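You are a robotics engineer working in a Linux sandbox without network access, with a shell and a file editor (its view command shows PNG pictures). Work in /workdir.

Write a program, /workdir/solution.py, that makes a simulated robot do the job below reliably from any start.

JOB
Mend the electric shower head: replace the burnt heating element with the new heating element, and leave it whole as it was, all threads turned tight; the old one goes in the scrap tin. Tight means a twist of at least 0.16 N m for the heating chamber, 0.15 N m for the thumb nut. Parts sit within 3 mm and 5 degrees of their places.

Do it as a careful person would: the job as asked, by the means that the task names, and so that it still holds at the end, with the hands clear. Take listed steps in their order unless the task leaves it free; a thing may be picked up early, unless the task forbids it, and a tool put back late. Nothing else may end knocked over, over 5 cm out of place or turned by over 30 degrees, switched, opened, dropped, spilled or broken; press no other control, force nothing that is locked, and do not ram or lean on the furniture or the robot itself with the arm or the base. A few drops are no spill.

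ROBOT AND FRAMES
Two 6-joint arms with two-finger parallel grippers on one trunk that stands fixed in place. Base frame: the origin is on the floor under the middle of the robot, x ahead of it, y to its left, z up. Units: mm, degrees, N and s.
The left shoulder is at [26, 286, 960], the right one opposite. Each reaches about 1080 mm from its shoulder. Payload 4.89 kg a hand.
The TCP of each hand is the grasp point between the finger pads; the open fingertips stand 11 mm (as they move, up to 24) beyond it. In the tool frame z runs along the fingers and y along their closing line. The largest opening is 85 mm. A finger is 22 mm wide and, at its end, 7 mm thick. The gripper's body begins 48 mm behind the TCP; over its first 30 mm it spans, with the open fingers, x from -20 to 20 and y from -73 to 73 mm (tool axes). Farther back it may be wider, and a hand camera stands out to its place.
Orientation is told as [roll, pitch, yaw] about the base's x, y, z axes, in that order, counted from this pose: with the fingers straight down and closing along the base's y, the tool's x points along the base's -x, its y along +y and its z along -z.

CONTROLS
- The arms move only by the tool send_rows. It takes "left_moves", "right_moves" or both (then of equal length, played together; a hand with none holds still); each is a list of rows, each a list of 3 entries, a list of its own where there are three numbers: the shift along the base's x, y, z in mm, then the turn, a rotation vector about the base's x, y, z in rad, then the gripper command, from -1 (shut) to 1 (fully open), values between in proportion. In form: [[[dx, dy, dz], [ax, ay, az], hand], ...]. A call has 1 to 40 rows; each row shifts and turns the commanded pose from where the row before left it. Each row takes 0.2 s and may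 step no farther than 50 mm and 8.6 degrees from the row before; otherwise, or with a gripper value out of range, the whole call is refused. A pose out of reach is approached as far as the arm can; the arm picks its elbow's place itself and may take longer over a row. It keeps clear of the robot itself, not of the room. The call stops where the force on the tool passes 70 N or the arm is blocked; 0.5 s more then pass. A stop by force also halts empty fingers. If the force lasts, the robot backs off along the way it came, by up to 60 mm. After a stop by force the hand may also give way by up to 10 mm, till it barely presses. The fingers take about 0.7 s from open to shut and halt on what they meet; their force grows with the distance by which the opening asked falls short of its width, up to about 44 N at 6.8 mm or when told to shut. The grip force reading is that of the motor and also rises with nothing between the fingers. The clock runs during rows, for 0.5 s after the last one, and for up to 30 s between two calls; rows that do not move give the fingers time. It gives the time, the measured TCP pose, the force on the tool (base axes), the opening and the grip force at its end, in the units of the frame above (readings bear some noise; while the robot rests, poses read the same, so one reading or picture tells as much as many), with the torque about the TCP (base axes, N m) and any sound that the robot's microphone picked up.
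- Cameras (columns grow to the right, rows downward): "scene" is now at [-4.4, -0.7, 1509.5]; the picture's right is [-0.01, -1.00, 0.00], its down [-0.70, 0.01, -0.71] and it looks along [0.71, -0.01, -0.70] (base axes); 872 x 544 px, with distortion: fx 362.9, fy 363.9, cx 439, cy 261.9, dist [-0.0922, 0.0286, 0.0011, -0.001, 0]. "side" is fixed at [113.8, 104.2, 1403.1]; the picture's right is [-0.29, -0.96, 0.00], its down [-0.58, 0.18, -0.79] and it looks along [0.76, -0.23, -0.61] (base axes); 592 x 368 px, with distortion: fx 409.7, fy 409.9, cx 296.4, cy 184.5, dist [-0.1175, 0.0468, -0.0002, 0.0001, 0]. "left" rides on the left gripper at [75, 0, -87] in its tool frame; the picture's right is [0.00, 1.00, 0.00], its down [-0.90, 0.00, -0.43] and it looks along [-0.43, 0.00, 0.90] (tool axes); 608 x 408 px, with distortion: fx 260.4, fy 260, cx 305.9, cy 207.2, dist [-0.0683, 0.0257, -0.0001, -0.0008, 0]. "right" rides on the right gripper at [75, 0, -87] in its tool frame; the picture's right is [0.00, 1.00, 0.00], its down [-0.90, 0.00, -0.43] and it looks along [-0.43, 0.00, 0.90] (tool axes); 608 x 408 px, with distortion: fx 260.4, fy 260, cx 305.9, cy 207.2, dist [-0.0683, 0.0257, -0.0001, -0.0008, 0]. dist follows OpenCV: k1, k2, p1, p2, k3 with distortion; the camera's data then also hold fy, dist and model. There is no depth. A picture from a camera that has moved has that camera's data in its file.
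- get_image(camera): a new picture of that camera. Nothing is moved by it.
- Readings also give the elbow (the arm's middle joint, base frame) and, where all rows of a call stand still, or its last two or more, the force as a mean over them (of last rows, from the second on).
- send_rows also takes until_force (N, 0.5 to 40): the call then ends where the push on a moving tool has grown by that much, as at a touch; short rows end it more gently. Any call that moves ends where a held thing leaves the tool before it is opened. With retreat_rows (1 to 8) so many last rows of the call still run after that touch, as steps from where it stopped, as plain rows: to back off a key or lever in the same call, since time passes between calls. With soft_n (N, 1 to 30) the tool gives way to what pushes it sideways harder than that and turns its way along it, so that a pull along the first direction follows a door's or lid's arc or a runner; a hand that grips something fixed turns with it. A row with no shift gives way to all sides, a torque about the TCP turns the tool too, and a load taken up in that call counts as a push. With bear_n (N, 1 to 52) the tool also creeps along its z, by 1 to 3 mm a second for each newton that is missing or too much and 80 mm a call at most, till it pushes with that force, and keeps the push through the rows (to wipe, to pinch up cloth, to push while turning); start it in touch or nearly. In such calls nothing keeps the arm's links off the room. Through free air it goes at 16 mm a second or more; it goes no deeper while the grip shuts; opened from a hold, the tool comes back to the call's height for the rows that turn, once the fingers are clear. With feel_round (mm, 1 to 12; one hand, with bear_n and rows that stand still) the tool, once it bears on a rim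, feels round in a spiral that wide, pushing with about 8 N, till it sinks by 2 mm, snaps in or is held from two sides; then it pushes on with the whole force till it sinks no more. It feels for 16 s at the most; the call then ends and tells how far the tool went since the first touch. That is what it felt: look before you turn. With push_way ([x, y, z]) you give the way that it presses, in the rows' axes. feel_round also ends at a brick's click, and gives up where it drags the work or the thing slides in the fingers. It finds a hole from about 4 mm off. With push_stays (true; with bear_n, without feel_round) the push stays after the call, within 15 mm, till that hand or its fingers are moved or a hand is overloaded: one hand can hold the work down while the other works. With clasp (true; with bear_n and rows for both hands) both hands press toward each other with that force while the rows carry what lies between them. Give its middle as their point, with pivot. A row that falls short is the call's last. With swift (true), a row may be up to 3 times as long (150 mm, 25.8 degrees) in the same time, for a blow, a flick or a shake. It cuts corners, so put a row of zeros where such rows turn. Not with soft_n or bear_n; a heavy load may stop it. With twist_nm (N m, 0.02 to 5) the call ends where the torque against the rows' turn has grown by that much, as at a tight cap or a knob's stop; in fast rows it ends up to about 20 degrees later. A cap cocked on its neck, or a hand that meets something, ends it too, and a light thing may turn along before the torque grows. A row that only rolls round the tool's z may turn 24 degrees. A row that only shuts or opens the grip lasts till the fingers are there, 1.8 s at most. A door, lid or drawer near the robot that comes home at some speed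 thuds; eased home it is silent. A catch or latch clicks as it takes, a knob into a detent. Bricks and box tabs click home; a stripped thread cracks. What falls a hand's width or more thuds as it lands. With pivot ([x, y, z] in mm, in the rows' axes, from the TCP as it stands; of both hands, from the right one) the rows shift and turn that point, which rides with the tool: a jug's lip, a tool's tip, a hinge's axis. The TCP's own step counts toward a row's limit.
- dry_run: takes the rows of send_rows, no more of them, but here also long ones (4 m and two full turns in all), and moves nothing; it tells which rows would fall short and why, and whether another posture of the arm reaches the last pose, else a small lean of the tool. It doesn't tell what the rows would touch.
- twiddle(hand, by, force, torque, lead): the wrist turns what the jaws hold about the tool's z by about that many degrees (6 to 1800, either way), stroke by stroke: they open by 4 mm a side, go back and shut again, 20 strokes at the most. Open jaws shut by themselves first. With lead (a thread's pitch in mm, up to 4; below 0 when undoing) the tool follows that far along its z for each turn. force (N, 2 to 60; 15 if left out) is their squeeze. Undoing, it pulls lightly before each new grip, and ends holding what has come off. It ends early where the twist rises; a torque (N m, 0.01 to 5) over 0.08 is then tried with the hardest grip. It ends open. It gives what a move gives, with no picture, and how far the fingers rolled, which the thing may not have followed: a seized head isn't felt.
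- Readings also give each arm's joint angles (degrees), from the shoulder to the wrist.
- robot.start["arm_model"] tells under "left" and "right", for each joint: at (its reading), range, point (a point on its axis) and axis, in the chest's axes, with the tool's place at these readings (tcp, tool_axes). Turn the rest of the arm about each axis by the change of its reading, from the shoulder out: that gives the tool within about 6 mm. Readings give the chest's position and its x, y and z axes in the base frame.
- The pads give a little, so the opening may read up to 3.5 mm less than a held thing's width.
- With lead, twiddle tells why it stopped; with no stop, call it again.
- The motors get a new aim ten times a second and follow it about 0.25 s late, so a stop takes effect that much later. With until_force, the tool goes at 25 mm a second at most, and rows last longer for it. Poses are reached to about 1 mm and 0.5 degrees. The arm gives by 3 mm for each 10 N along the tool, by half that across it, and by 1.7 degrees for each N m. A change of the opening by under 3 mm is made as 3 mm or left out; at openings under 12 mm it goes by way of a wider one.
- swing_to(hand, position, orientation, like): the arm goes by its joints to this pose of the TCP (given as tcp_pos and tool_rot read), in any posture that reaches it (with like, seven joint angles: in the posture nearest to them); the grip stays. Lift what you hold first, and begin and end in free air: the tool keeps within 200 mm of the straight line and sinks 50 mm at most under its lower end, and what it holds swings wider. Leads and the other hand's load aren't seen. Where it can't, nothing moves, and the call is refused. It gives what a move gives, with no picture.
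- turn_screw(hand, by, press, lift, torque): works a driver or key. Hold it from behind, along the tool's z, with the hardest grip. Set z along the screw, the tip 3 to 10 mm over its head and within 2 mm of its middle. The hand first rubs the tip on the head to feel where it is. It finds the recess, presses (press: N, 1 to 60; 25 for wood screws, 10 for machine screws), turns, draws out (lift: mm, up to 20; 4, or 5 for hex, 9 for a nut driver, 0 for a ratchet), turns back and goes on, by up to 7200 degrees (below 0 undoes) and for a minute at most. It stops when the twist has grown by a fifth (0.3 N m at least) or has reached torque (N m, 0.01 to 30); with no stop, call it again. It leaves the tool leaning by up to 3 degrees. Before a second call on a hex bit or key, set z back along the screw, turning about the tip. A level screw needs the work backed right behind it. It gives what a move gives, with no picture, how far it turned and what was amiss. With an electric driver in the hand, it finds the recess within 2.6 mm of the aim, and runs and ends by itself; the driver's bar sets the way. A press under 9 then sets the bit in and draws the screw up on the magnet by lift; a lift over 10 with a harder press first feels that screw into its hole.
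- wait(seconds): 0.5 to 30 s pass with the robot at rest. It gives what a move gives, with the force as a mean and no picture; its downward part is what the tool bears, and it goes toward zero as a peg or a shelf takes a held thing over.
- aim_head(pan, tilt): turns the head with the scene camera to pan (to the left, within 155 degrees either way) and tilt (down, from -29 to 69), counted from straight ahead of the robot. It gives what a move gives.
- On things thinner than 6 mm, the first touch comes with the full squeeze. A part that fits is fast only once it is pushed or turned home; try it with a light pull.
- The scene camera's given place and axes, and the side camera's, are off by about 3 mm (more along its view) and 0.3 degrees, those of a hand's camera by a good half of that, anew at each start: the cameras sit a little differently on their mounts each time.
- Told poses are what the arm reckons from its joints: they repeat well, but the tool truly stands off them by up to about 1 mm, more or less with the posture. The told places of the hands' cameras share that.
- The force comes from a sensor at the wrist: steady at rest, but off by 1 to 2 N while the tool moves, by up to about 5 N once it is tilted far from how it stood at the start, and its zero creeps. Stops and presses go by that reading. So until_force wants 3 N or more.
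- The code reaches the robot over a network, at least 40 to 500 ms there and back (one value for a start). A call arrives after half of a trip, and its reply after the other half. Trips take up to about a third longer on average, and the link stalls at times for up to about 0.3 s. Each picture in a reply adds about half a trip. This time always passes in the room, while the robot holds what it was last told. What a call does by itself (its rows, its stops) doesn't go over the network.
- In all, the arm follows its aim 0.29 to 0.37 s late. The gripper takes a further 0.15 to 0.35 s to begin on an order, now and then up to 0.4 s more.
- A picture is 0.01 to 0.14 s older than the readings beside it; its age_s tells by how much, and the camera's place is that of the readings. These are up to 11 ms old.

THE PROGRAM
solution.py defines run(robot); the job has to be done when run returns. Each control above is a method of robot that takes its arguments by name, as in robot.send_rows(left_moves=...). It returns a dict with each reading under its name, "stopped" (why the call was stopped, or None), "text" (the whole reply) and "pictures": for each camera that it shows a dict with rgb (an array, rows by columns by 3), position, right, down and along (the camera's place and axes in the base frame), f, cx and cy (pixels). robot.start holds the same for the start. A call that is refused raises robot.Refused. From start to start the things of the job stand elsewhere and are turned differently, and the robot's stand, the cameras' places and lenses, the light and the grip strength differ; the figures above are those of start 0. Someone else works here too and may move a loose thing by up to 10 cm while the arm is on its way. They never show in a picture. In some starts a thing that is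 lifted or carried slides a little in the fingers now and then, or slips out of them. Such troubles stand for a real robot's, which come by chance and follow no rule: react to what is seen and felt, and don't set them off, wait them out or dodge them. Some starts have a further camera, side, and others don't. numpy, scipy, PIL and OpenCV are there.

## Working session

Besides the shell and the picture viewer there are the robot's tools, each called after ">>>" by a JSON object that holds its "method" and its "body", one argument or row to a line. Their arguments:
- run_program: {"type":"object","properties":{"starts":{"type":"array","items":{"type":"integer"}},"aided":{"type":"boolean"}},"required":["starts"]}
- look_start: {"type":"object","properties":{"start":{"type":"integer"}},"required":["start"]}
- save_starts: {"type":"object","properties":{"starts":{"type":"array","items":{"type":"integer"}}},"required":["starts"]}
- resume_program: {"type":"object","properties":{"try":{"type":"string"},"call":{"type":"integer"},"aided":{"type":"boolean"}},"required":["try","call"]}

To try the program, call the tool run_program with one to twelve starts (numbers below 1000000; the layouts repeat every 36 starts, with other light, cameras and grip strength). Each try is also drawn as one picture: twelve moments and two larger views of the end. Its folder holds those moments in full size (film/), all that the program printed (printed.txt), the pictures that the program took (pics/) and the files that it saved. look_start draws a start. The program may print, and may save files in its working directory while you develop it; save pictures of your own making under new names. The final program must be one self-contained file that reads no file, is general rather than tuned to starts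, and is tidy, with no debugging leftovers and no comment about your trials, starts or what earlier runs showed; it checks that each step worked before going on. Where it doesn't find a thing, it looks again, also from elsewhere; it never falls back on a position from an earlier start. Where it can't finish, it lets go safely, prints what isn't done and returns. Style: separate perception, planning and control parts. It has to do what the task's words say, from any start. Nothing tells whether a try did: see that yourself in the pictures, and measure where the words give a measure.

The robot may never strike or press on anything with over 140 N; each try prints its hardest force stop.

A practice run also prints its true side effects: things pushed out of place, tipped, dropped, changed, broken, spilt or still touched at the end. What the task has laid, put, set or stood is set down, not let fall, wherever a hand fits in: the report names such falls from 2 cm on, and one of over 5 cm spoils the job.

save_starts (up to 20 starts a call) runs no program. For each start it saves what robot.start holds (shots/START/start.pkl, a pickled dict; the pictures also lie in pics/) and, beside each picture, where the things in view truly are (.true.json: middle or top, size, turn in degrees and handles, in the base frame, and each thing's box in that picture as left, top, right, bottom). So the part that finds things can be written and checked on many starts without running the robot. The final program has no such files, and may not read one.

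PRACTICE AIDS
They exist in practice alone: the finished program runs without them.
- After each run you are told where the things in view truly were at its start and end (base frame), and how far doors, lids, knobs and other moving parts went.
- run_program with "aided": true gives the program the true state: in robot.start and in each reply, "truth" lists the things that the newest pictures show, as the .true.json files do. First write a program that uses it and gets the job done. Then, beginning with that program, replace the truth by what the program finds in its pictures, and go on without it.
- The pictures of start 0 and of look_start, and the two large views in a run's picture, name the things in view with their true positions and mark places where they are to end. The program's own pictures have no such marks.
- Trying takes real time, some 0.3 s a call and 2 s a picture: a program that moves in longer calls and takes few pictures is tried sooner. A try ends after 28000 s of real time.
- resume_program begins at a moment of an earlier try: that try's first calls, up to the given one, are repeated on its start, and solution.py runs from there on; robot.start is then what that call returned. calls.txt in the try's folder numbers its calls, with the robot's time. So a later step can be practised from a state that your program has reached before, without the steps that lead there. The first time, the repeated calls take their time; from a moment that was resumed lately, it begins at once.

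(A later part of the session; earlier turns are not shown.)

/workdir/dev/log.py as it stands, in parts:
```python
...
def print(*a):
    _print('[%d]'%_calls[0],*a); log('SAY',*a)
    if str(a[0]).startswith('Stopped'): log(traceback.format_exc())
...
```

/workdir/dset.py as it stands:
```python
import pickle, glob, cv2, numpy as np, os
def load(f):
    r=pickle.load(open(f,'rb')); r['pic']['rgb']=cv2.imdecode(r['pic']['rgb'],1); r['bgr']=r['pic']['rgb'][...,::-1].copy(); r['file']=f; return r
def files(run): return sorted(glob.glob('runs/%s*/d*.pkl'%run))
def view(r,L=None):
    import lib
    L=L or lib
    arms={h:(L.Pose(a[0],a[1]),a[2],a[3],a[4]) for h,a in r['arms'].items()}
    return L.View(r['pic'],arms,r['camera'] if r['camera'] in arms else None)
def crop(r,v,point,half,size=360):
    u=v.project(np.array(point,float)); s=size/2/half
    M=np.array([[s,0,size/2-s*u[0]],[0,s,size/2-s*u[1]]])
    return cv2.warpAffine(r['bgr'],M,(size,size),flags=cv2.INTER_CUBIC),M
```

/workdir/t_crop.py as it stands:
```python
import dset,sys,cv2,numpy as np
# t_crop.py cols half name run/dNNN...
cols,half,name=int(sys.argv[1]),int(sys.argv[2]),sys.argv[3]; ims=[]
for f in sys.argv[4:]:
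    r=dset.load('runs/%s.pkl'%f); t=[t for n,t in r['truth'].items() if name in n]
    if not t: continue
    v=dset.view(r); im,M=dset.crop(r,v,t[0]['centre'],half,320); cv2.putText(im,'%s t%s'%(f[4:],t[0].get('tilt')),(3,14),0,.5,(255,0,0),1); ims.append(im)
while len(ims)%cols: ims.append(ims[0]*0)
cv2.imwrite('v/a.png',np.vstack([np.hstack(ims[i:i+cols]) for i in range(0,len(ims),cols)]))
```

>>> {"method": "run_program", "body": {
  "starts": [504,505,506,507,508,509,510,511,512,513,514,515]
}}

```text
start 504: the program ran to its end; ended at 788 s after 384 calls; force stops 0; side effects: none; picture: runs/028_start504/film.png
truly, at the start (base frame, mm): shower body middle [801.0, -66.0, 765.0], turned -20.0 degrees; spray face middle [816.0, -72.0, 814.0], turned -20.0 degrees; seal ring middle [816.0, -72.0, 842.0], turned -20.0 degrees; new heating element middle [588.0, 112.0, 775.0], turned -54.0 degrees; thumb nut middle [816.0, -72.0, 853.0], turned -20.0 degrees; scrap tin top [987.0, -240.0, 744.0], turned -42.0 degrees; spares block middle [588.0, 112.0, 750.0], turned -54.0 degrees; woven napkin middle [570.0, 460.0, 768.0], its own corners [[625.0, 475.0, 765.0], [527.0, 453.0, 740.0], [583.0, 377.0, 740.0], [668.0, 491.0, 740.0]], 23% lying open; scrap tin middle [987.0, -240.0, 756.0], turned -42.0 degrees
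truly, at the end (base frame, mm): shower body middle [801.0, -67.0, 765.0], turned -21.0 degrees; spray face middle [816.0, -73.0, 814.0], turned -30.0 degrees; seal ring middle [816.0, -73.0, 842.0], turned -29.0 degrees; new heating element middle [816.0, -73.0, 780.0], turned -20.0 degrees; heating chamber middle [816.0, -73.0, 804.0], turned -76.0 degrees; thumb nut middle [816.0, -73.0, 853.0], turned 100.0 degrees; burnt heating element middle [951.0, -216.0, 757.0], turned 139.0 degrees; scrap tin top [987.0, -240.0, 744.0], turned -42.0 degrees; leaflet middle [973.0, 134.0, 873.0], turned -51.0 degrees; scrap tin middle [987.0, -240.0, 756.0], turned -42.0 degrees; woven napkin middle [570.0, 460.0, 768.0], its own corners [[625.0, 475.0, 765.0], [527.0, 453.0, 740.0], [583.0, 377.0, 740.0], [668.0, 491.0, 740.0]], 23% lying open; spares block middle [588.0, 112.0, 750.0], turned -55.0 degrees

start 505: the program ran to its end; ended at 808 s after 383 calls; force stops 0; side effects: none; picture: runs/028_start505/film.png
truly, at the start (base frame, mm): shower body middle [652.0, -88.0, 765.0], turned 8.0 degrees; spray face middle [668.0, -86.0, 814.0], turned 8.0 degrees; seal ring middle [668.0, -86.0, 842.0], turned 8.0 degrees; new heating element middle [618.0, 138.0, 775.0], turned -52.0 degrees; thumb nut middle [668.0, -86.0, 853.0], turned 8.0 degrees; scrap tin top [990.0, -245.0, 744.0], turned -53.0 degrees; spares block middle [618.0, 138.0, 750.0], turned -52.0 degrees; woven napkin middle [570.0, 460.0, 768.0], its own corners [[625.0, 475.0, 765.0], [527.0, 453.0, 740.0], [583.0, 377.0, 740.0], [668.0, 491.0, 740.0]], 23% lying open
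truly, at the end (base frame, mm): shower body middle [652.0, -87.0, 765.0], turned 8.0 degrees; spray face middle [669.0, -84.0, 814.0], turned -2.0 degrees; seal ring middle [668.0, -85.0, 842.0], turned -2.0 degrees; new heating element middle [668.0, -85.0, 780.0], turned 8.0 degrees; heating chamber middle [668.0, -85.0, 804.0], turned 21.0 degrees; thumb nut middle [668.0, -85.0, 853.0], turned -147.0 degrees; burnt heating element middle [962.0, -228.0, 757.0], turned -45.0 degrees; scrap tin top [990.0, -245.0, 744.0], turned -54.0 degrees; spares block middle [618.0, 138.0, 750.0], turned -52.0 degrees; woven napkin middle [570.0, 460.0, 768.0], its own corners [[625.0, 475.0, 765.0], [527.0, 453.0, 740.0], [583.0, 377.0, 740.0], [668.0, 491.0, 740.0]], 23% lying open; leaflet middle [984.0, 160.0, 873.0], turned -27.0 degrees; scrap tin middle [990.0, -245.0, 756.0], turned -54.0 degrees

start 506: the program ran to its end; ended at 835 s after 400 calls; force stops 0; side effects: none; picture: runs/028_start506/film.png
truly, at the start (base frame, mm): shower body middle [835.0, -119.0, 765.0], turned -113.0 degrees; spray face middle [828.0, -134.0, 814.0], turned -113.0 degrees; seal ring middle [828.0, -134.0, 842.0], turned -113.0 degrees; new heating element middle [655.0, 90.0, 775.0], turned -64.0 degrees; thumb nut middle [828.0, -134.0, 853.0], turned -113.0 degrees; scrap tin top [1018.0, -255.0, 744.0], turned -67.0 degrees; spares block middle [655.0, 90.0, 750.0], turned -64.0 degrees; woven napkin middle [605.0, 425.0, 768.0], its own corners [[661.0, 440.0, 765.0], [562.0, 417.0, 740.0], [618.0, 342.0, 740.0], [703.0, 456.0, 740.0]], 23% lying open
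truly, at the end (base frame, mm): shower body middle [823.0, -122.0, 765.0], turned -115.0 degrees; spray face middle [816.0, -137.0, 814.0], turned -125.0 degrees; seal ring middle [816.0, -137.0, 842.0], turned -129.0 degrees; new heating element middle [816.0, -137.0, 780.0], turned -114.0 degrees; heating chamber middle [816.0, -137.0, 804.0], turned 3.0 degrees; thumb nut middle [816.0, -137.0, 853.0], turned 26.0 degrees; burnt heating element middle [1015.0, -217.0, 756.0], turned -85.0 degrees; scrap tin top [1018.0, -255.0, 744.0], turned -67.0 degrees; scrap tin middle [1018.0, -255.0, 756.0], turned -67.0 degrees; leaflet middle [1005.0, 100.0, 873.0], turned -50.0 degrees; woven napkin middle [605.0, 425.0, 768.0], its own corners [[661.0, 440.0, 765.0], [562.0, 417.0, 740.0], [618.0, 342.0, 740.0], [703.0, 456.0, 740.0]], 23% lying open; spares block middle [655.0, 90.0, 750.0], turned -64.0 degrees

start 507: the program ran to its end; ended at 789 s after 381 calls; force stops 0; side effects: none; picture: runs/028_start507/film.png
truly, at the start (base frame, mm): shower body middle [524.0, -545.0, 765.0], turned -33.0 degrees; spray face middle [538.0, -554.0, 814.0], turned -33.0 degrees; seal ring middle [538.0, -554.0, 842.0], turned -33.0 degrees; new heating element middle [555.0, -237.0, 775.0], turned -107.0 degrees; thumb nut middle [538.0, -554.0, 853.0], turned -33.0 degrees; scrap tin top [590.0, -760.0, 744.0], turned -94.0 degrees; spares block middle [555.0, -237.0, 750.0], turned -107.0 degrees; woven napkin middle [778.0, 23.0, 768.0], its own corners [[828.0, -6.0, 765.0], [743.0, 48.0, 740.0], [729.0, -45.0, 740.0], [869.0, -24.0, 740.0]], 23% lying open; scrap tin middle [590.0, -760.0, 756.0], turned -94.0 degrees
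truly, at the end (base frame, mm): shower body middle [523.0, -545.0, 765.0], turned -34.0 degrees; spray face middle [537.0, -554.0, 814.0], turned -43.0 degrees; seal ring middle [538.0, -554.0, 842.0], turned -54.0 degrees; new heating element middle [537.0, -554.0, 780.0], turned -33.0 degrees; heating chamber middle [537.0, -554.0, 804.0], turned -12.0 degrees; thumb nut middle [537.0, -554.0, 853.0], turned 176.0 degrees; burnt heating element middle [594.0, -716.0, 756.0], turned 85.0 degrees; scrap tin top [590.0, -760.0, 744.0], turned -94.0 degrees; scrap tin middle [590.0, -760.0, 756.0], turned -94.0 degrees; leaflet middle [855.0, -507.0, 873.0], turned -87.0 degrees; spares block middle [555.0, -236.0, 750.0], turned -107.0 degrees

start 508: the program ran to its end; ended at 826 s after 370 calls; force stops 0; side effects: none; picture: runs/028_start508/film.png
truly, at the start (base frame, mm): shower body middle [799.0, -221.0, 765.0], turned -8.0 degrees; spray face middle [815.0, -224.0, 814.0], turned -8.0 degrees; seal ring middle [815.0, -224.0, 842.0], turned -8.0 degrees; new heating element middle [635.0, 5.0, 775.0], turned -59.0 degrees; thumb nut middle [815.0, -224.0, 853.0], turned -8.0 degrees; scrap tin top [1047.0, -321.0, 744.0], turned -44.0 degrees; spares block middle [635.0, 5.0, 750.0], turned -59.0 degrees; woven napkin middle [605.0, 354.0, 768.0], its own corners [[661.0, 369.0, 765.0], [562.0, 347.0, 740.0], [618.0, 271.0, 740.0], [703.0, 385.0, 740.0]], 23% lying open
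truly, at the end (base frame, mm): shower body middle [799.0, -221.0, 765.0], turned -9.0 degrees; spray face middle [815.0, -224.0, 814.0], turned -20.0 degrees; seal ring middle [815.0, -224.0, 842.0], turned -23.0 degrees; new heating element middle [816.0, -224.0, 780.0], turned -8.0 degrees; heating chamber middle [816.0, -224.0, 804.0], turned -38.0 degrees; thumb nut middle [816.0, -224.0, 853.0], turned 117.0 degrees; burnt heating element middle [1054.0, -342.0, 757.0], turned 123.0 degrees; scrap tin top [1046.0, -321.0, 744.0], turned -44.0 degrees; scrap tin middle [1046.0, -321.0, 756.0], turned -44.0 degrees; woven napkin middle [605.0, 354.0, 768.0], its own corners [[661.0, 369.0, 765.0], [562.0, 347.0, 740.0], [618.0, 271.0, 740.0], [703.0, 385.0, 740.0]], 23% lying open; leaflet middle [1017.0, 43.0, 873.0], turned -41.0 degrees; spares block middle [636.0, 5.0, 750.0], turned -59.0 degrees

start 509: the program ran to its end; ended at 914 s after 402 calls; force stops 0; side effects: none; picture: runs/028_start509/film.png
truly, at the start (base frame, mm): shower body middle [767.0, -66.0, 765.0], turned -83.0 degrees; spray face middle [769.0, -82.0, 814.0], turned -83.0 degrees; seal ring middle [769.0, -82.0, 842.0], turned -83.0 degrees; new heating element middle [648.0, 136.0, 775.0], turned -56.0 degrees; thumb nut middle [769.0, -82.0, 853.0], turned -83.0 degrees; scrap tin top [1016.0, -200.0, 744.0], turned -20.0 degrees; spares block middle [648.0, 136.0, 750.0], turned -56.0 degrees; woven napkin middle [605.0, 496.0, 768.0], its own corners [[661.0, 510.0, 765.0], [562.0, 488.0, 740.0], [618.0, 413.0, 740.0], [703.0, 526.0, 740.0]], 23% lying open
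truly, at the end (base frame, mm): shower body middle [767.0, -65.0, 765.0], turned -84.0 degrees; spray face middle [769.0, -82.0, 814.0], turned 11.0 degrees; seal ring middle [768.0, -81.0, 842.0], turned -102.0 degrees; new heating element middle [769.0, -81.0, 780.0], turned -85.0 degrees; heating chamber middle [769.0, -81.0, 804.0], turned -28.0 degrees; thumb nut middle [769.0, -81.0, 853.0], turned 178.0 degrees; burnt heating element middle [1016.0, -199.0, 757.0], turned 165.0 degrees; scrap tin top [1016.0, -200.0, 744.0], turned -20.0 degrees; spares block middle [648.0, 136.0, 750.0], turned -56.0 degrees; scrap tin middle [1016.0, -200.0, 756.0], turned -20.0 degrees; woven napkin middle [605.0, 496.0, 768.0], its own corners [[661.0, 510.0, 765.0], [562.0, 488.0, 740.0], [618.0, 413.0, 740.0], [703.0, 526.0, 740.0]], 23% lying open; leaflet middle [1021.0, 181.0, 873.0], turned -58.0 degrees
Setback: what the right hand held has slipped out.
Setback: the thumb nut was not where it had been.

start 510: the program ran to its end; ended at 818 s after 389 calls; force stops 0; side effects: none; picture: runs/028_start510/film.png
truly, at the start (base frame, mm): shower body middle [757.0, -24.0, 765.0], turned 24.0 degrees; spray face middle [772.0, -17.0, 814.0], turned 24.0 degrees; seal ring middle [772.0, -17.0, 842.0], turned 24.0 degrees; new heating element middle [623.0, 121.0, 775.0], turned -63.0 degrees; thumb nut middle [772.0, -17.0, 853.0], turned 24.0 degrees; scrap tin top [989.0, -231.0, 744.0], turned -66.0 degrees; spares block middle [623.0, 121.0, 750.0], turned -63.0 degrees; woven napkin middle [570.0, 460.0, 768.0], its own corners [[625.0, 475.0, 765.0], [527.0, 453.0, 740.0], [583.0, 377.0, 740.0], [668.0, 491.0, 740.0]],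 23% lying open
truly, at the end (base frame, mm): shower body middle [756.0, -22.0, 765.0], turned 23.0 degrees; spray face middle [771.0, -16.0, 814.0], turned 12.0 degrees; seal ring middle [770.0, -16.0, 842.0], turned 7.0 degrees; new heating element middle [771.0, -15.0, 780.0], turned -157.0 degrees; heating chamber middle [771.0, -15.0, 804.0], turned -152.0 degrees; thumb nut middle [771.0, -15.0, 853.0], turned -138.0 degrees; burnt heating element middle [981.0, -231.0, 757.0], turned -75.0 degrees; scrap tin top [989.0, -231.0, 744.0], turned -66.0 degrees; spares block middle [623.0, 121.0, 750.0], turned -63.0 degrees; leaflet middle [993.0, 155.0, 873.0], turned -50.0 degrees; woven napkin middle [570.0, 460.0, 768.0], its own corners [[625.0, 475.0, 765.0], [527.0, 453.0, 740.0], [583.0, 377.0, 740.0], [668.0, 491.0, 740.0]], 23% lying open; scrap tin middle [989.0, -231.0, 756.0], turned -66.0 degrees
Setback: the thumb nut was not where it had been.

start 511: the program ran to its end; ended at 823 s after 378 calls; force stops 0; side effects: none; picture: runs/028_start511/film.png
truly, at the start (base frame, mm): shower body middle [841.0, -91.0, 765.0], turned -37.0 degrees; spray face middle [855.0, -101.0, 814.0], turned -37.0 degrees; new heating element middle [633.0, 120.0, 775.0], turned -43.0 degrees; thumb nut middle [855.0, -101.0, 853.0], turned -37.0 degrees; scrap tin top [1020.0, -236.0, 744.0], turned -61.0 degrees; spares block middle [633.0, 120.0, 750.0], turned -43.0 degrees; woven napkin middle [570.0, 460.0, 768.0], its own corners [[625.0, 475.0, 765.0], [527.0, 453.0, 740.0], [583.0, 377.0, 740.0], [668.0, 491.0, 740.0]], 23% lying open
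truly, at the end (base frame, mm): shower body middle [839.0, -93.0, 765.0], turned -38.0 degrees; spray face middle [852.0, -103.0, 814.0], turned -47.0 degrees; seal ring middle [852.0, -103.0, 842.0], turned -50.0 degrees; new heating element middle [852.0, -103.0, 780.0], turned -36.0 degrees; heating chamber middle [852.0, -103.0, 804.0], turned -9.0 degrees; thumb nut middle [852.0, -103.0, 853.0], turned 96.0 degrees; burnt heating element middle [1039.0, -273.0, 756.0], turned -55.0 degrees; scrap tin top [1020.0, -236.0, 744.0], turned -61.0 degrees; leaflet middle [983.0, 113.0, 873.0], turned -43.0 degrees; scrap tin middle [1020.0, -236.0, 756.0], turned -61.0 degrees; woven napkin middle [570.0, 460.0, 768.0], its own corners [[625.0, 475.0, 765.0], [527.0, 453.0, 740.0], [583.0, 377.0, 740.0], [668.0, 491.0, 740.0]], 23% lying open; spares block middle [633.0, 119.0, 750.0], turned -43.0 degrees

start 512: the program ran to its end; ended at 891 s after 381 calls; force stops 0; side effects: none; picture: runs/028_start512/film.png
truly, at the start (base frame, mm): shower body middle [682.0, -105.0, 765.0], turned -104.0 degrees; spray face middle [678.0, -121.0, 814.0], turned -104.0 degrees; seal ring middle [678.0, -121.0, 842.0], turned -104.0 degrees; new heating element middle [625.0, 110.0, 775.0], turned -51.0 degrees; thumb nut middle [678.0, -121.0, 853.0], turned -104.0 degrees; scrap tin top [1011.0, -229.0, 744.0], turned -29.0 degrees; spares block middle [625.0, 110.0, 750.0], turned -51.0 degrees; woven napkin middle [570.0, 460.0, 768.0], its own corners [[625.0, 475.0, 765.0], [527.0, 453.0, 740.0], [583.0, 377.0, 740.0], [668.0, 491.0, 740.0]], 23% lying open
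truly, at the end (base frame, mm): shower body middle [680.0, -105.0, 765.0], turned -104.0 degrees; spray face middle [676.0, -121.0, 814.0], turned -114.0 degrees; seal ring middle [675.0, -121.0, 842.0], turned -118.0 degrees; new heating element middle [676.0, -121.0, 780.0], turned -106.0 degrees; heating chamber middle [676.0, -121.0, 804.0], turned -11.0 degrees; thumb nut middle [676.0, -121.0, 853.0], turned 46.0 degrees; burnt heating element middle [1010.0, -232.0, 757.0], turned 131.0 degrees; scrap tin top [1011.0, -229.0, 744.0], turned -29.0 degrees; spares block middle [624.0, 110.0, 750.0], turned -51.0 degrees; woven napkin middle [570.0, 460.0, 768.0], its own corners [[625.0, 475.0, 765.0], [527.0, 453.0, 740.0], [583.0, 377.0, 740.0], [668.0, 491.0, 740.0]], 23% lying open; scrap tin middle [1011.0, -229.0, 756.0], turned -29.0 degrees; leaflet middle [993.0, 129.0, 873.0], turned -46.0 degrees

start 513: the program ran to its end; ended at 763 s after 386 calls; force stops 0; side effects: none; picture: runs/028_start513/film.png
truly, at the start (base frame, mm): shower body middle [746.0, -14.0, 765.0], turned -50.0 degrees; spray face middle [757.0, -26.0, 814.0], turned -50.0 degrees; new heating element middle [626.0, 198.0, 775.0], turned -27.0 degrees; thumb nut middle [757.0, -26.0, 853.0], turned -50.0 degrees; scrap tin top [1012.0, -142.0, 744.0], turned -78.0 degrees; spares block middle [626.0, 198.0, 750.0], turned -27.0 degrees; woven napkin middle [570.0, 531.0, 768.0], its own corners [[625.0, 546.0, 765.0], [527.0, 523.0, 740.0], [583.0, 448.0, 740.0], [668.0, 562.0, 740.0]], 23% lying open
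truly, at the end (base frame, mm): shower body middle [744.0, -15.0, 765.0], turned -50.0 degrees; spray face middle [755.0, -27.0, 814.0], turned -56.0 degrees; seal ring middle [754.0, -28.0, 842.0], turned -63.0 degrees; new heating element middle [755.0, -28.0, 780.0], turned -48.0 degrees; heating chamber middle [755.0, -28.0, 804.0], turned -96.0 degrees; thumb nut middle [755.0, -28.0, 853.0], turned 84.0 degrees; burnt heating element middle [998.0, -119.0, 757.0], turned -78.0 degrees; scrap tin top [1012.0, -142.0, 744.0], turned -78.0 degrees; spares block middle [626.0, 198.0, 750.0], turned -27.0 degrees; woven napkin middle [570.0, 531.0, 768.0], its own corners [[625.0, 546.0, 765.0], [527.0, 523.0, 740.0], [583.0, 448.0, 740.0], [668.0, 562.0, 740.0]], 23% lying open; scrap tin middle [1012.0, -142.0, 756.0], turned -78.0 degrees; leaflet middle [986.0, 222.0, 873.0], turned -45.0 degrees

start 514: the program ran to its end; ended at 824 s after 363 calls; force stops 0; side effects: none; picture: runs/028_start514/film.png
truly, at the start (base frame, mm): shower body middle [744.0, -82.0, 765.0], turned -1.0 degrees; spray face middle [760.0, -82.0, 814.0], turned -1.0 degrees; seal ring middle [760.0, -82.0, 842.0], turned -1.0 degrees; new heating element middle [655.0, 77.0, 775.0], turned -29.0 degrees; thumb nut middle [760.0, -82.0, 853.0], turned -1.0 degrees; scrap tin top [1023.0, -250.0, 744.0], turned -31.0 degrees; spares block middle [655.0, 77.0, 750.0], turned -29.0 degrees; woven napkin middle [605.0, 425.0, 768.0], its own corners [[661.0, 440.0, 765.0], [562.0, 417.0, 740.0], [618.0, 342.0, 740.0], [703.0, 456.0, 740.0]], 23% lying open
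truly, at the end (base frame, mm): shower body middle [744.0, -81.0, 765.0], turned -1.0 degrees; spray face middle [761.0, -81.0, 814.0], turned -11.0 degrees; seal ring middle [761.0, -81.0, 842.0], turned -13.0 degrees; new heating element middle [761.0, -82.0, 780.0], turned 0.0 degrees; heating chamber middle [761.0, -82.0, 804.0], turned 17.0 degrees; thumb nut middle [761.0, -82.0, 853.0], turned 126.0 degrees; burnt heating element middle [991.0, -227.0, 756.0], turned 137.0 degrees; scrap tin top [1022.0, -251.0, 744.0], turned -31.0 degrees; spares block middle [655.0, 77.0, 750.0], turned -29.0 degrees; woven napkin middle [605.0, 425.0, 768.0], its own corners [[661.0, 440.0, 765.0], [562.0, 417.0, 740.0], [618.0, 342.0, 740.0], [703.0, 456.0, 740.0]], 23% lying open; leaflet middle [1032.0, 107.0, 873.0], turned -42.0 degrees; scrap tin middle [1022.0, -251.0, 756.0], turned -31.0 degrees

start 515: the program ran to its end; ended at 762 s after 381 calls; force stops 0; side effects: none; picture: runs/028_start515/film.png
truly, at the start (base frame, mm): shower body middle [785.0, -100.0, 765.0], turned -23.0 degrees; spray face middle [800.0, -107.0, 814.0], turned -23.0 degrees; seal ring middle [800.0, -107.0, 842.0], turned -23.0 degrees; new heating element middle [619.0, 100.0, 775.0], turned -56.0 degrees; thumb nut middle [800.0, -107.0, 853.0], turned -23.0 degrees; scrap tin top [1001.0, -241.0, 744.0], turned -52.0 degrees; spares block middle [619.0, 100.0, 750.0], turned -56.0 degrees; woven napkin middle [570.0, 460.0, 768.0], its own corners [[625.0, 475.0, 765.0], [527.0, 453.0, 740.0], [583.0, 377.0, 740.0], [668.0, 491.0, 740.0]], 23% lying open
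truly, at the end (base frame, mm): shower body middle [785.0, -101.0, 765.0], turned -24.0 degrees; spray face middle [801.0, -107.0, 814.0], turned -33.0 degrees; seal ring middle [800.0, -107.0, 842.0], turned -25.0 degrees; new heating element middle [800.0, -107.0, 780.0], turned -22.0 degrees; heating chamber middle [800.0, -107.0, 804.0], turned -82.0 degrees; thumb nut middle [800.0, -107.0, 853.0], turned -97.0 degrees; burnt heating element middle [972.0, -218.0, 757.0], turned -54.0 degrees; scrap tin top [1000.0, -241.0, 744.0], turned -52.0 degrees; scrap tin middle [1000.0, -241.0, 756.0], turned -52.0 degrees; woven napkin middle [570.0, 460.0, 768.0], its own corners [[625.0, 475.0, 765.0], [527.0, 453.0, 740.0], [583.0, 377.0, 740.0], [668.0, 491.0, 740.0]], 23% lying open; leaflet middle [1008.0, 136.0, 873.0], turned -44.0 degrees; spares block middle [620.0, 100.0, 750.0], turned -56.0 degrees
```

View /workdir/runs/028_start509/film.png

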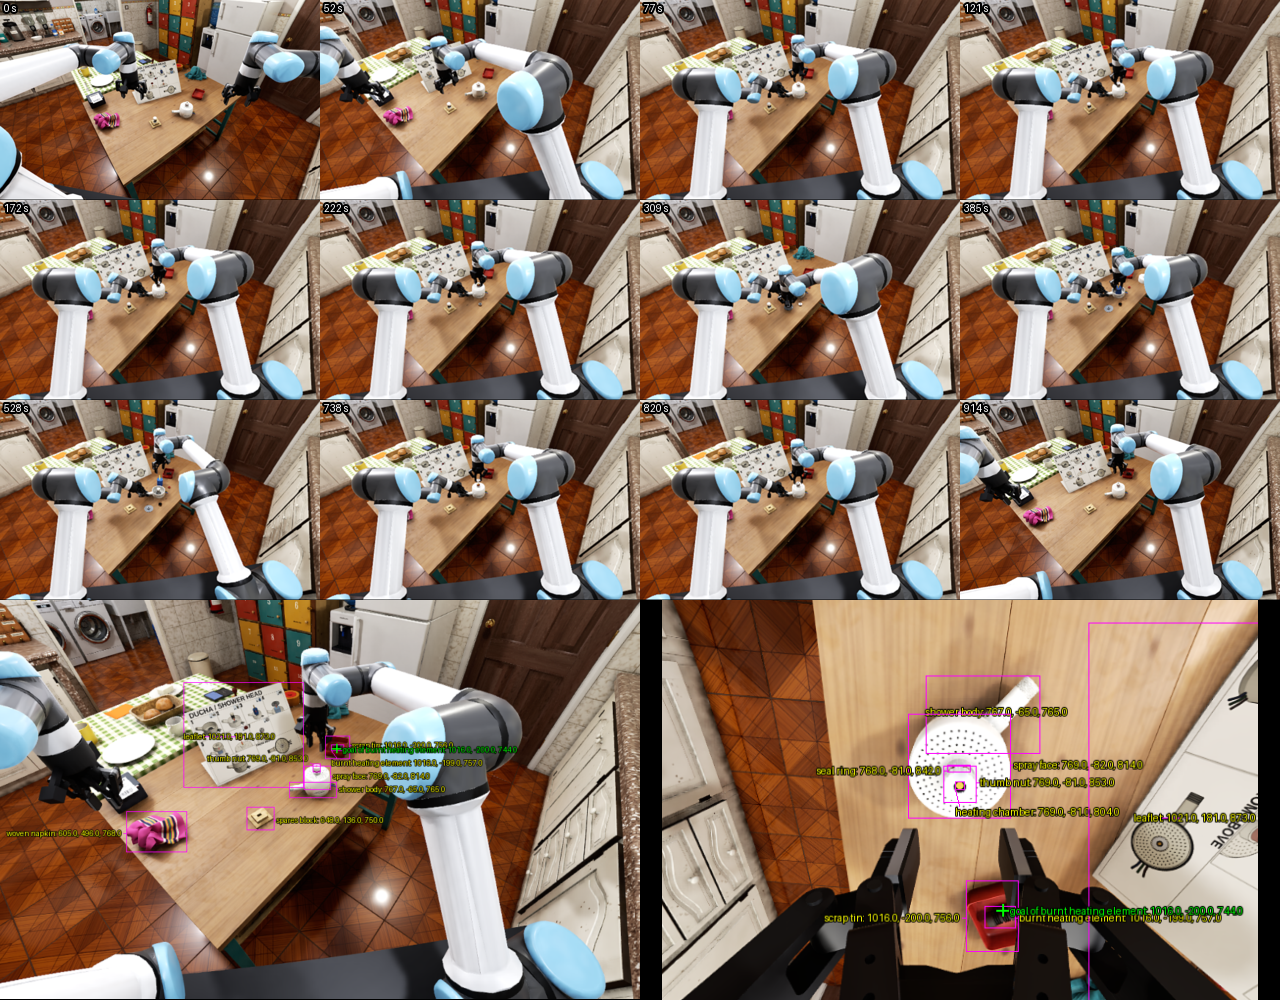

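```bash
cd /workdir; cp -r src v/src_v8; cp solution.py v/solution_v8.py; python3 t_crop.py 5 40 nut 027_start441/d017 027_start441/d018 027_start441/d019 027_start441/d020 027_start441/d021 027_start441/d022 027_start441/d023 027_start441/d024 027_start441/d025 027_start441/d026; cp v/a.png v/b.png; grep -n "seal" runs/027_start442/log.txt | grep PIC | tail -25 | cut -c1-220
```

```text
166:133 PIC d027 right ring:g/g/_lay2/lay_aside | NOW seal ring [749.0,24.0,744.0] tilt 0 yaw -32.0
406:332 PIC d059 right ring:locate/see_seated | NOW seal ring [759.0,-56.0,831.0] tilt 180 yaw 17.0
441:358 PIC d066 right ring:pick_up/start_over/g/g/_lay2/lay_aside | NOW seal ring [640.0,-156.0,744.0] tilt 180 yaw 19.0
457:370 PIC d068 right ring:locate/seek_part/seek | NOW seal ring [646.0,-156.0,751.0] tilt 90 yaw -52.0
```

```bash
cd /workdir; python3 t_crop.py 5 40 seal 027_start442/d068 027_start442/d069 027_start442/d070 027_start442/d071 027_start442/d072; python3 -c "
import cv2,numpy as np
a=cv2.imread('v/a.png');b=cv2.imread('v/b.png');print(a.shape,b.shape)
cv2.imwrite('v/a.png',cv2.resize(np.vstack([b,a]),None,fx=.8,fy=.8))"; grep -n "PIC" runs/027_start441/log.txt | sed -n 12,30p | cut -c1-200
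```

```text
(320, 1600, 3) (640, 1600, 3)
31: 17 PIC d012 right survey/seek_thing/seek
34: 19 PIC d013 right survey/seek_thing/seek
40: 24 PIC d014 right nut:take_off/over_head/hold_head
45: 28 PIC d015 right nut:take_off/over_head | NOW shower body [749.0,-12.0,765.0] tilt 0 yaw -50.0 | NOW spray face [759.0,-25.0,814.0] tilt 0 yaw -50.0 | NOW seal ring [759.0,-25.0,842.0] tilt 0 yaw
105: 86 PIC d016 right nut:locate/see_seated | NOW spray face [761.0,-24.0,814.0] tilt 0 yaw -50.0 | NOW seal ring [761.0,-24.0,842.0] tilt 0 yaw -50.0 | NOW heating chamber [761.0,-24.0,804.0] tilt 0
109: 89 PIC d017 right nut:locate/see_seated
112: 91 PIC d018 right nut:locate/see_seated
115: 93 PIC d019 right nut:locate/seek_part/seek
120: 96 PIC d020 right nut:locate/seek_part/seek
124: 98 PIC d021 right nut:locate/seek_part/seek
132:104 PIC d022 right nut:locate/seek_part/seek
137:107 PIC d023 right nut:locate/seek_part/seek
141:109 PIC d024 right nut:locate/seek_part/seek
145:111 PIC d025 right nut:locate/seek_part/seek
149:113 PIC d026 right nut:locate/seek_part/seek
153:115 PIC d027 right nut:locate/seek_part/seek
156:117 PIC d028 right nut:locate/seek_part/seek
159:119 PIC d029 right nut:locate/seek_part/seek
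162:121 PIC d030 right nut:locate/seek_part/seek
```

View /workdir/v/a.png

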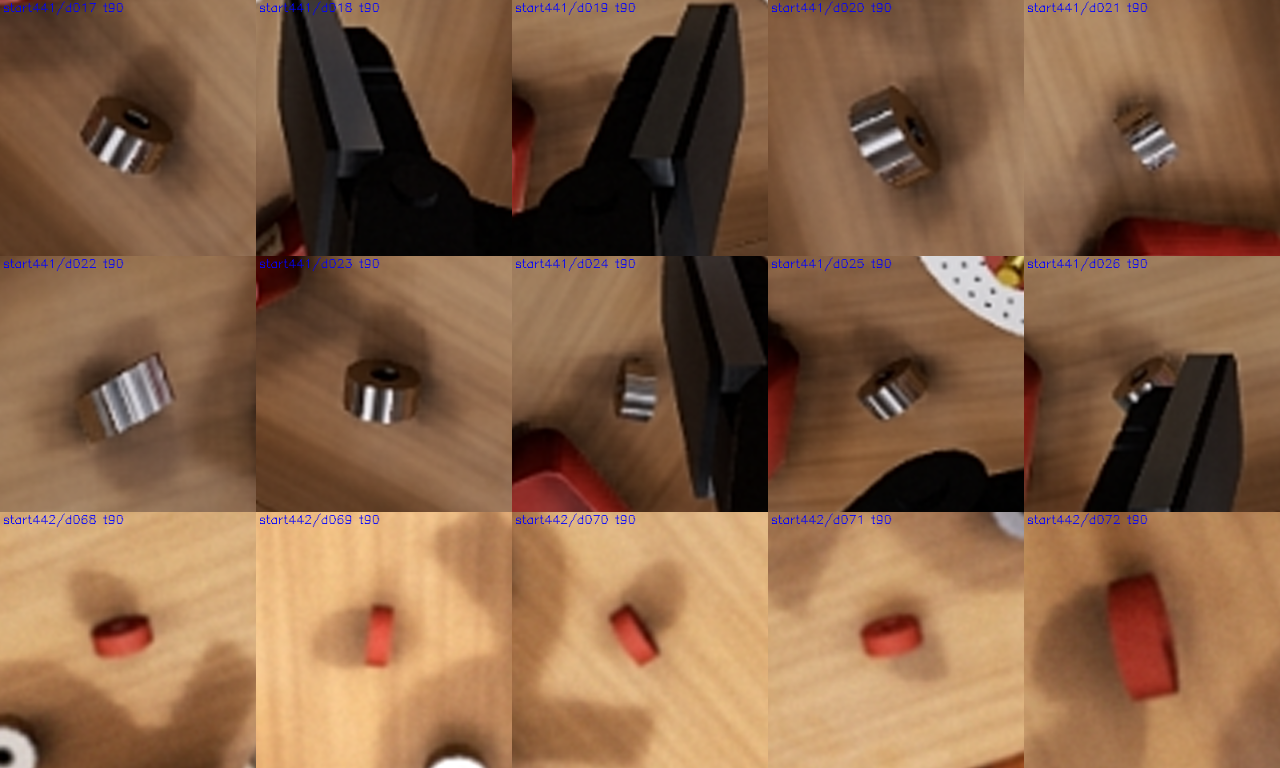

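```bash
cd /workdir; ls -d runs/0[12]* | wc -l; for r in runs/0[12]*; do if grep -qs "slipped out" $r/printed.txt; then n=$(grep -ns "SAY.*slipped out" $r/log.txt | head -1 | cut -d: -f1); echo "== $r"; if [ -n "$n" ]; then sed -n "$((n-1))p" $r/log.txt | cut -c1-170; tail -n +$n $r/log.txt | grep -m1 "NOW" | grep -o "NOW.*" | cut -c1-200; fi; grep -s Stopped $r/printed.txt | cut -c1-100; fi; done
```

```text
129
== runs/022_start19
234 549 chamber:put_on/over_head/_go2 R n19 d[131.3,95.6,65.1] w[0,0,102] g0 > p[692.4,-155.7,906.6] y86 F[-0.8,0.4,0.3] T0.00 w18.5 STOP stopped in row 5 (right hand): t
NOW heating chamber [660.0,-174.0,792.0] tilt 0 yaw -80.0
== runs/022_start4
158 338 chamber:take_off/rise R n4 d[0.0,0.0,46.4] g0 > p[815.3,-224.2,888.2] y170 F[-0.3,0.1,-0.3] T-0.02 w29.6 STOP stopped in row 4 (right hand): the held thing left t
NOW heating chamber [920.0,-267.0,764.0] tilt 90 yaw -46.0
[389] Stopped: the heating chamber is nowhere to be seen. Not done: take off the heating chamber, sc
== runs/025_start316
105 250 face:lay_aside R n14 d[48.0,-204.0,-112.0] g0 > p[872.5,-326.3,821.1] y-47 F[0.3,0.3,1.7] T0.03 w0.0 STOP stopped in row 14 (right hand): the held thing left the 
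NOW spray face [869.0,-330.0,764.0] tilt 0 yaw 19.0
== runs/025_start317
270 577 disc:put_on/over_head R n10 d[132.5,72.8,116.8] g0 > p[637.7,-88.3,903.3] y134 F[0.7,0.6,0.0] T-0.01 w0.0 STOP stopped in row 5 (right hand): the held thing left 
NOW sieve disc [770.0,-17.0,817.0] tilt 0 yaw 163.0
== runs/026_start421
121 284 disc:lay_aside R n13 d[-179.5,-59.7,-112.0] w[0,0,-45] g0 > p[666.0,-125.8,791.5] y-148 F[0.7,0.3,0.5] T0.01 w0.0 STOP stopped in row 13 (right hand): the held th
NOW sieve disc [667.0,-125.0,747.0] tilt 0 yaw -84.0
== runs/027_start442
366 800 ring:g/g/put_on/over_head/_go2 R n11 d[119.7,71.0,115.9] w[0,0,-47] g18 > p[640.2,-156.0,898.4] y-44 F[0.7,0.5,-0.3] T-0.02 w17.6 STOP stopped in row 6 (right han
NOW seal ring [646.0,-156.0,751.0] tilt 90 yaw -52.0
[487] Stopped: the seal ring did not meet the table. Not done: put back the seal ring, put back the 
== runs/028_start509
```

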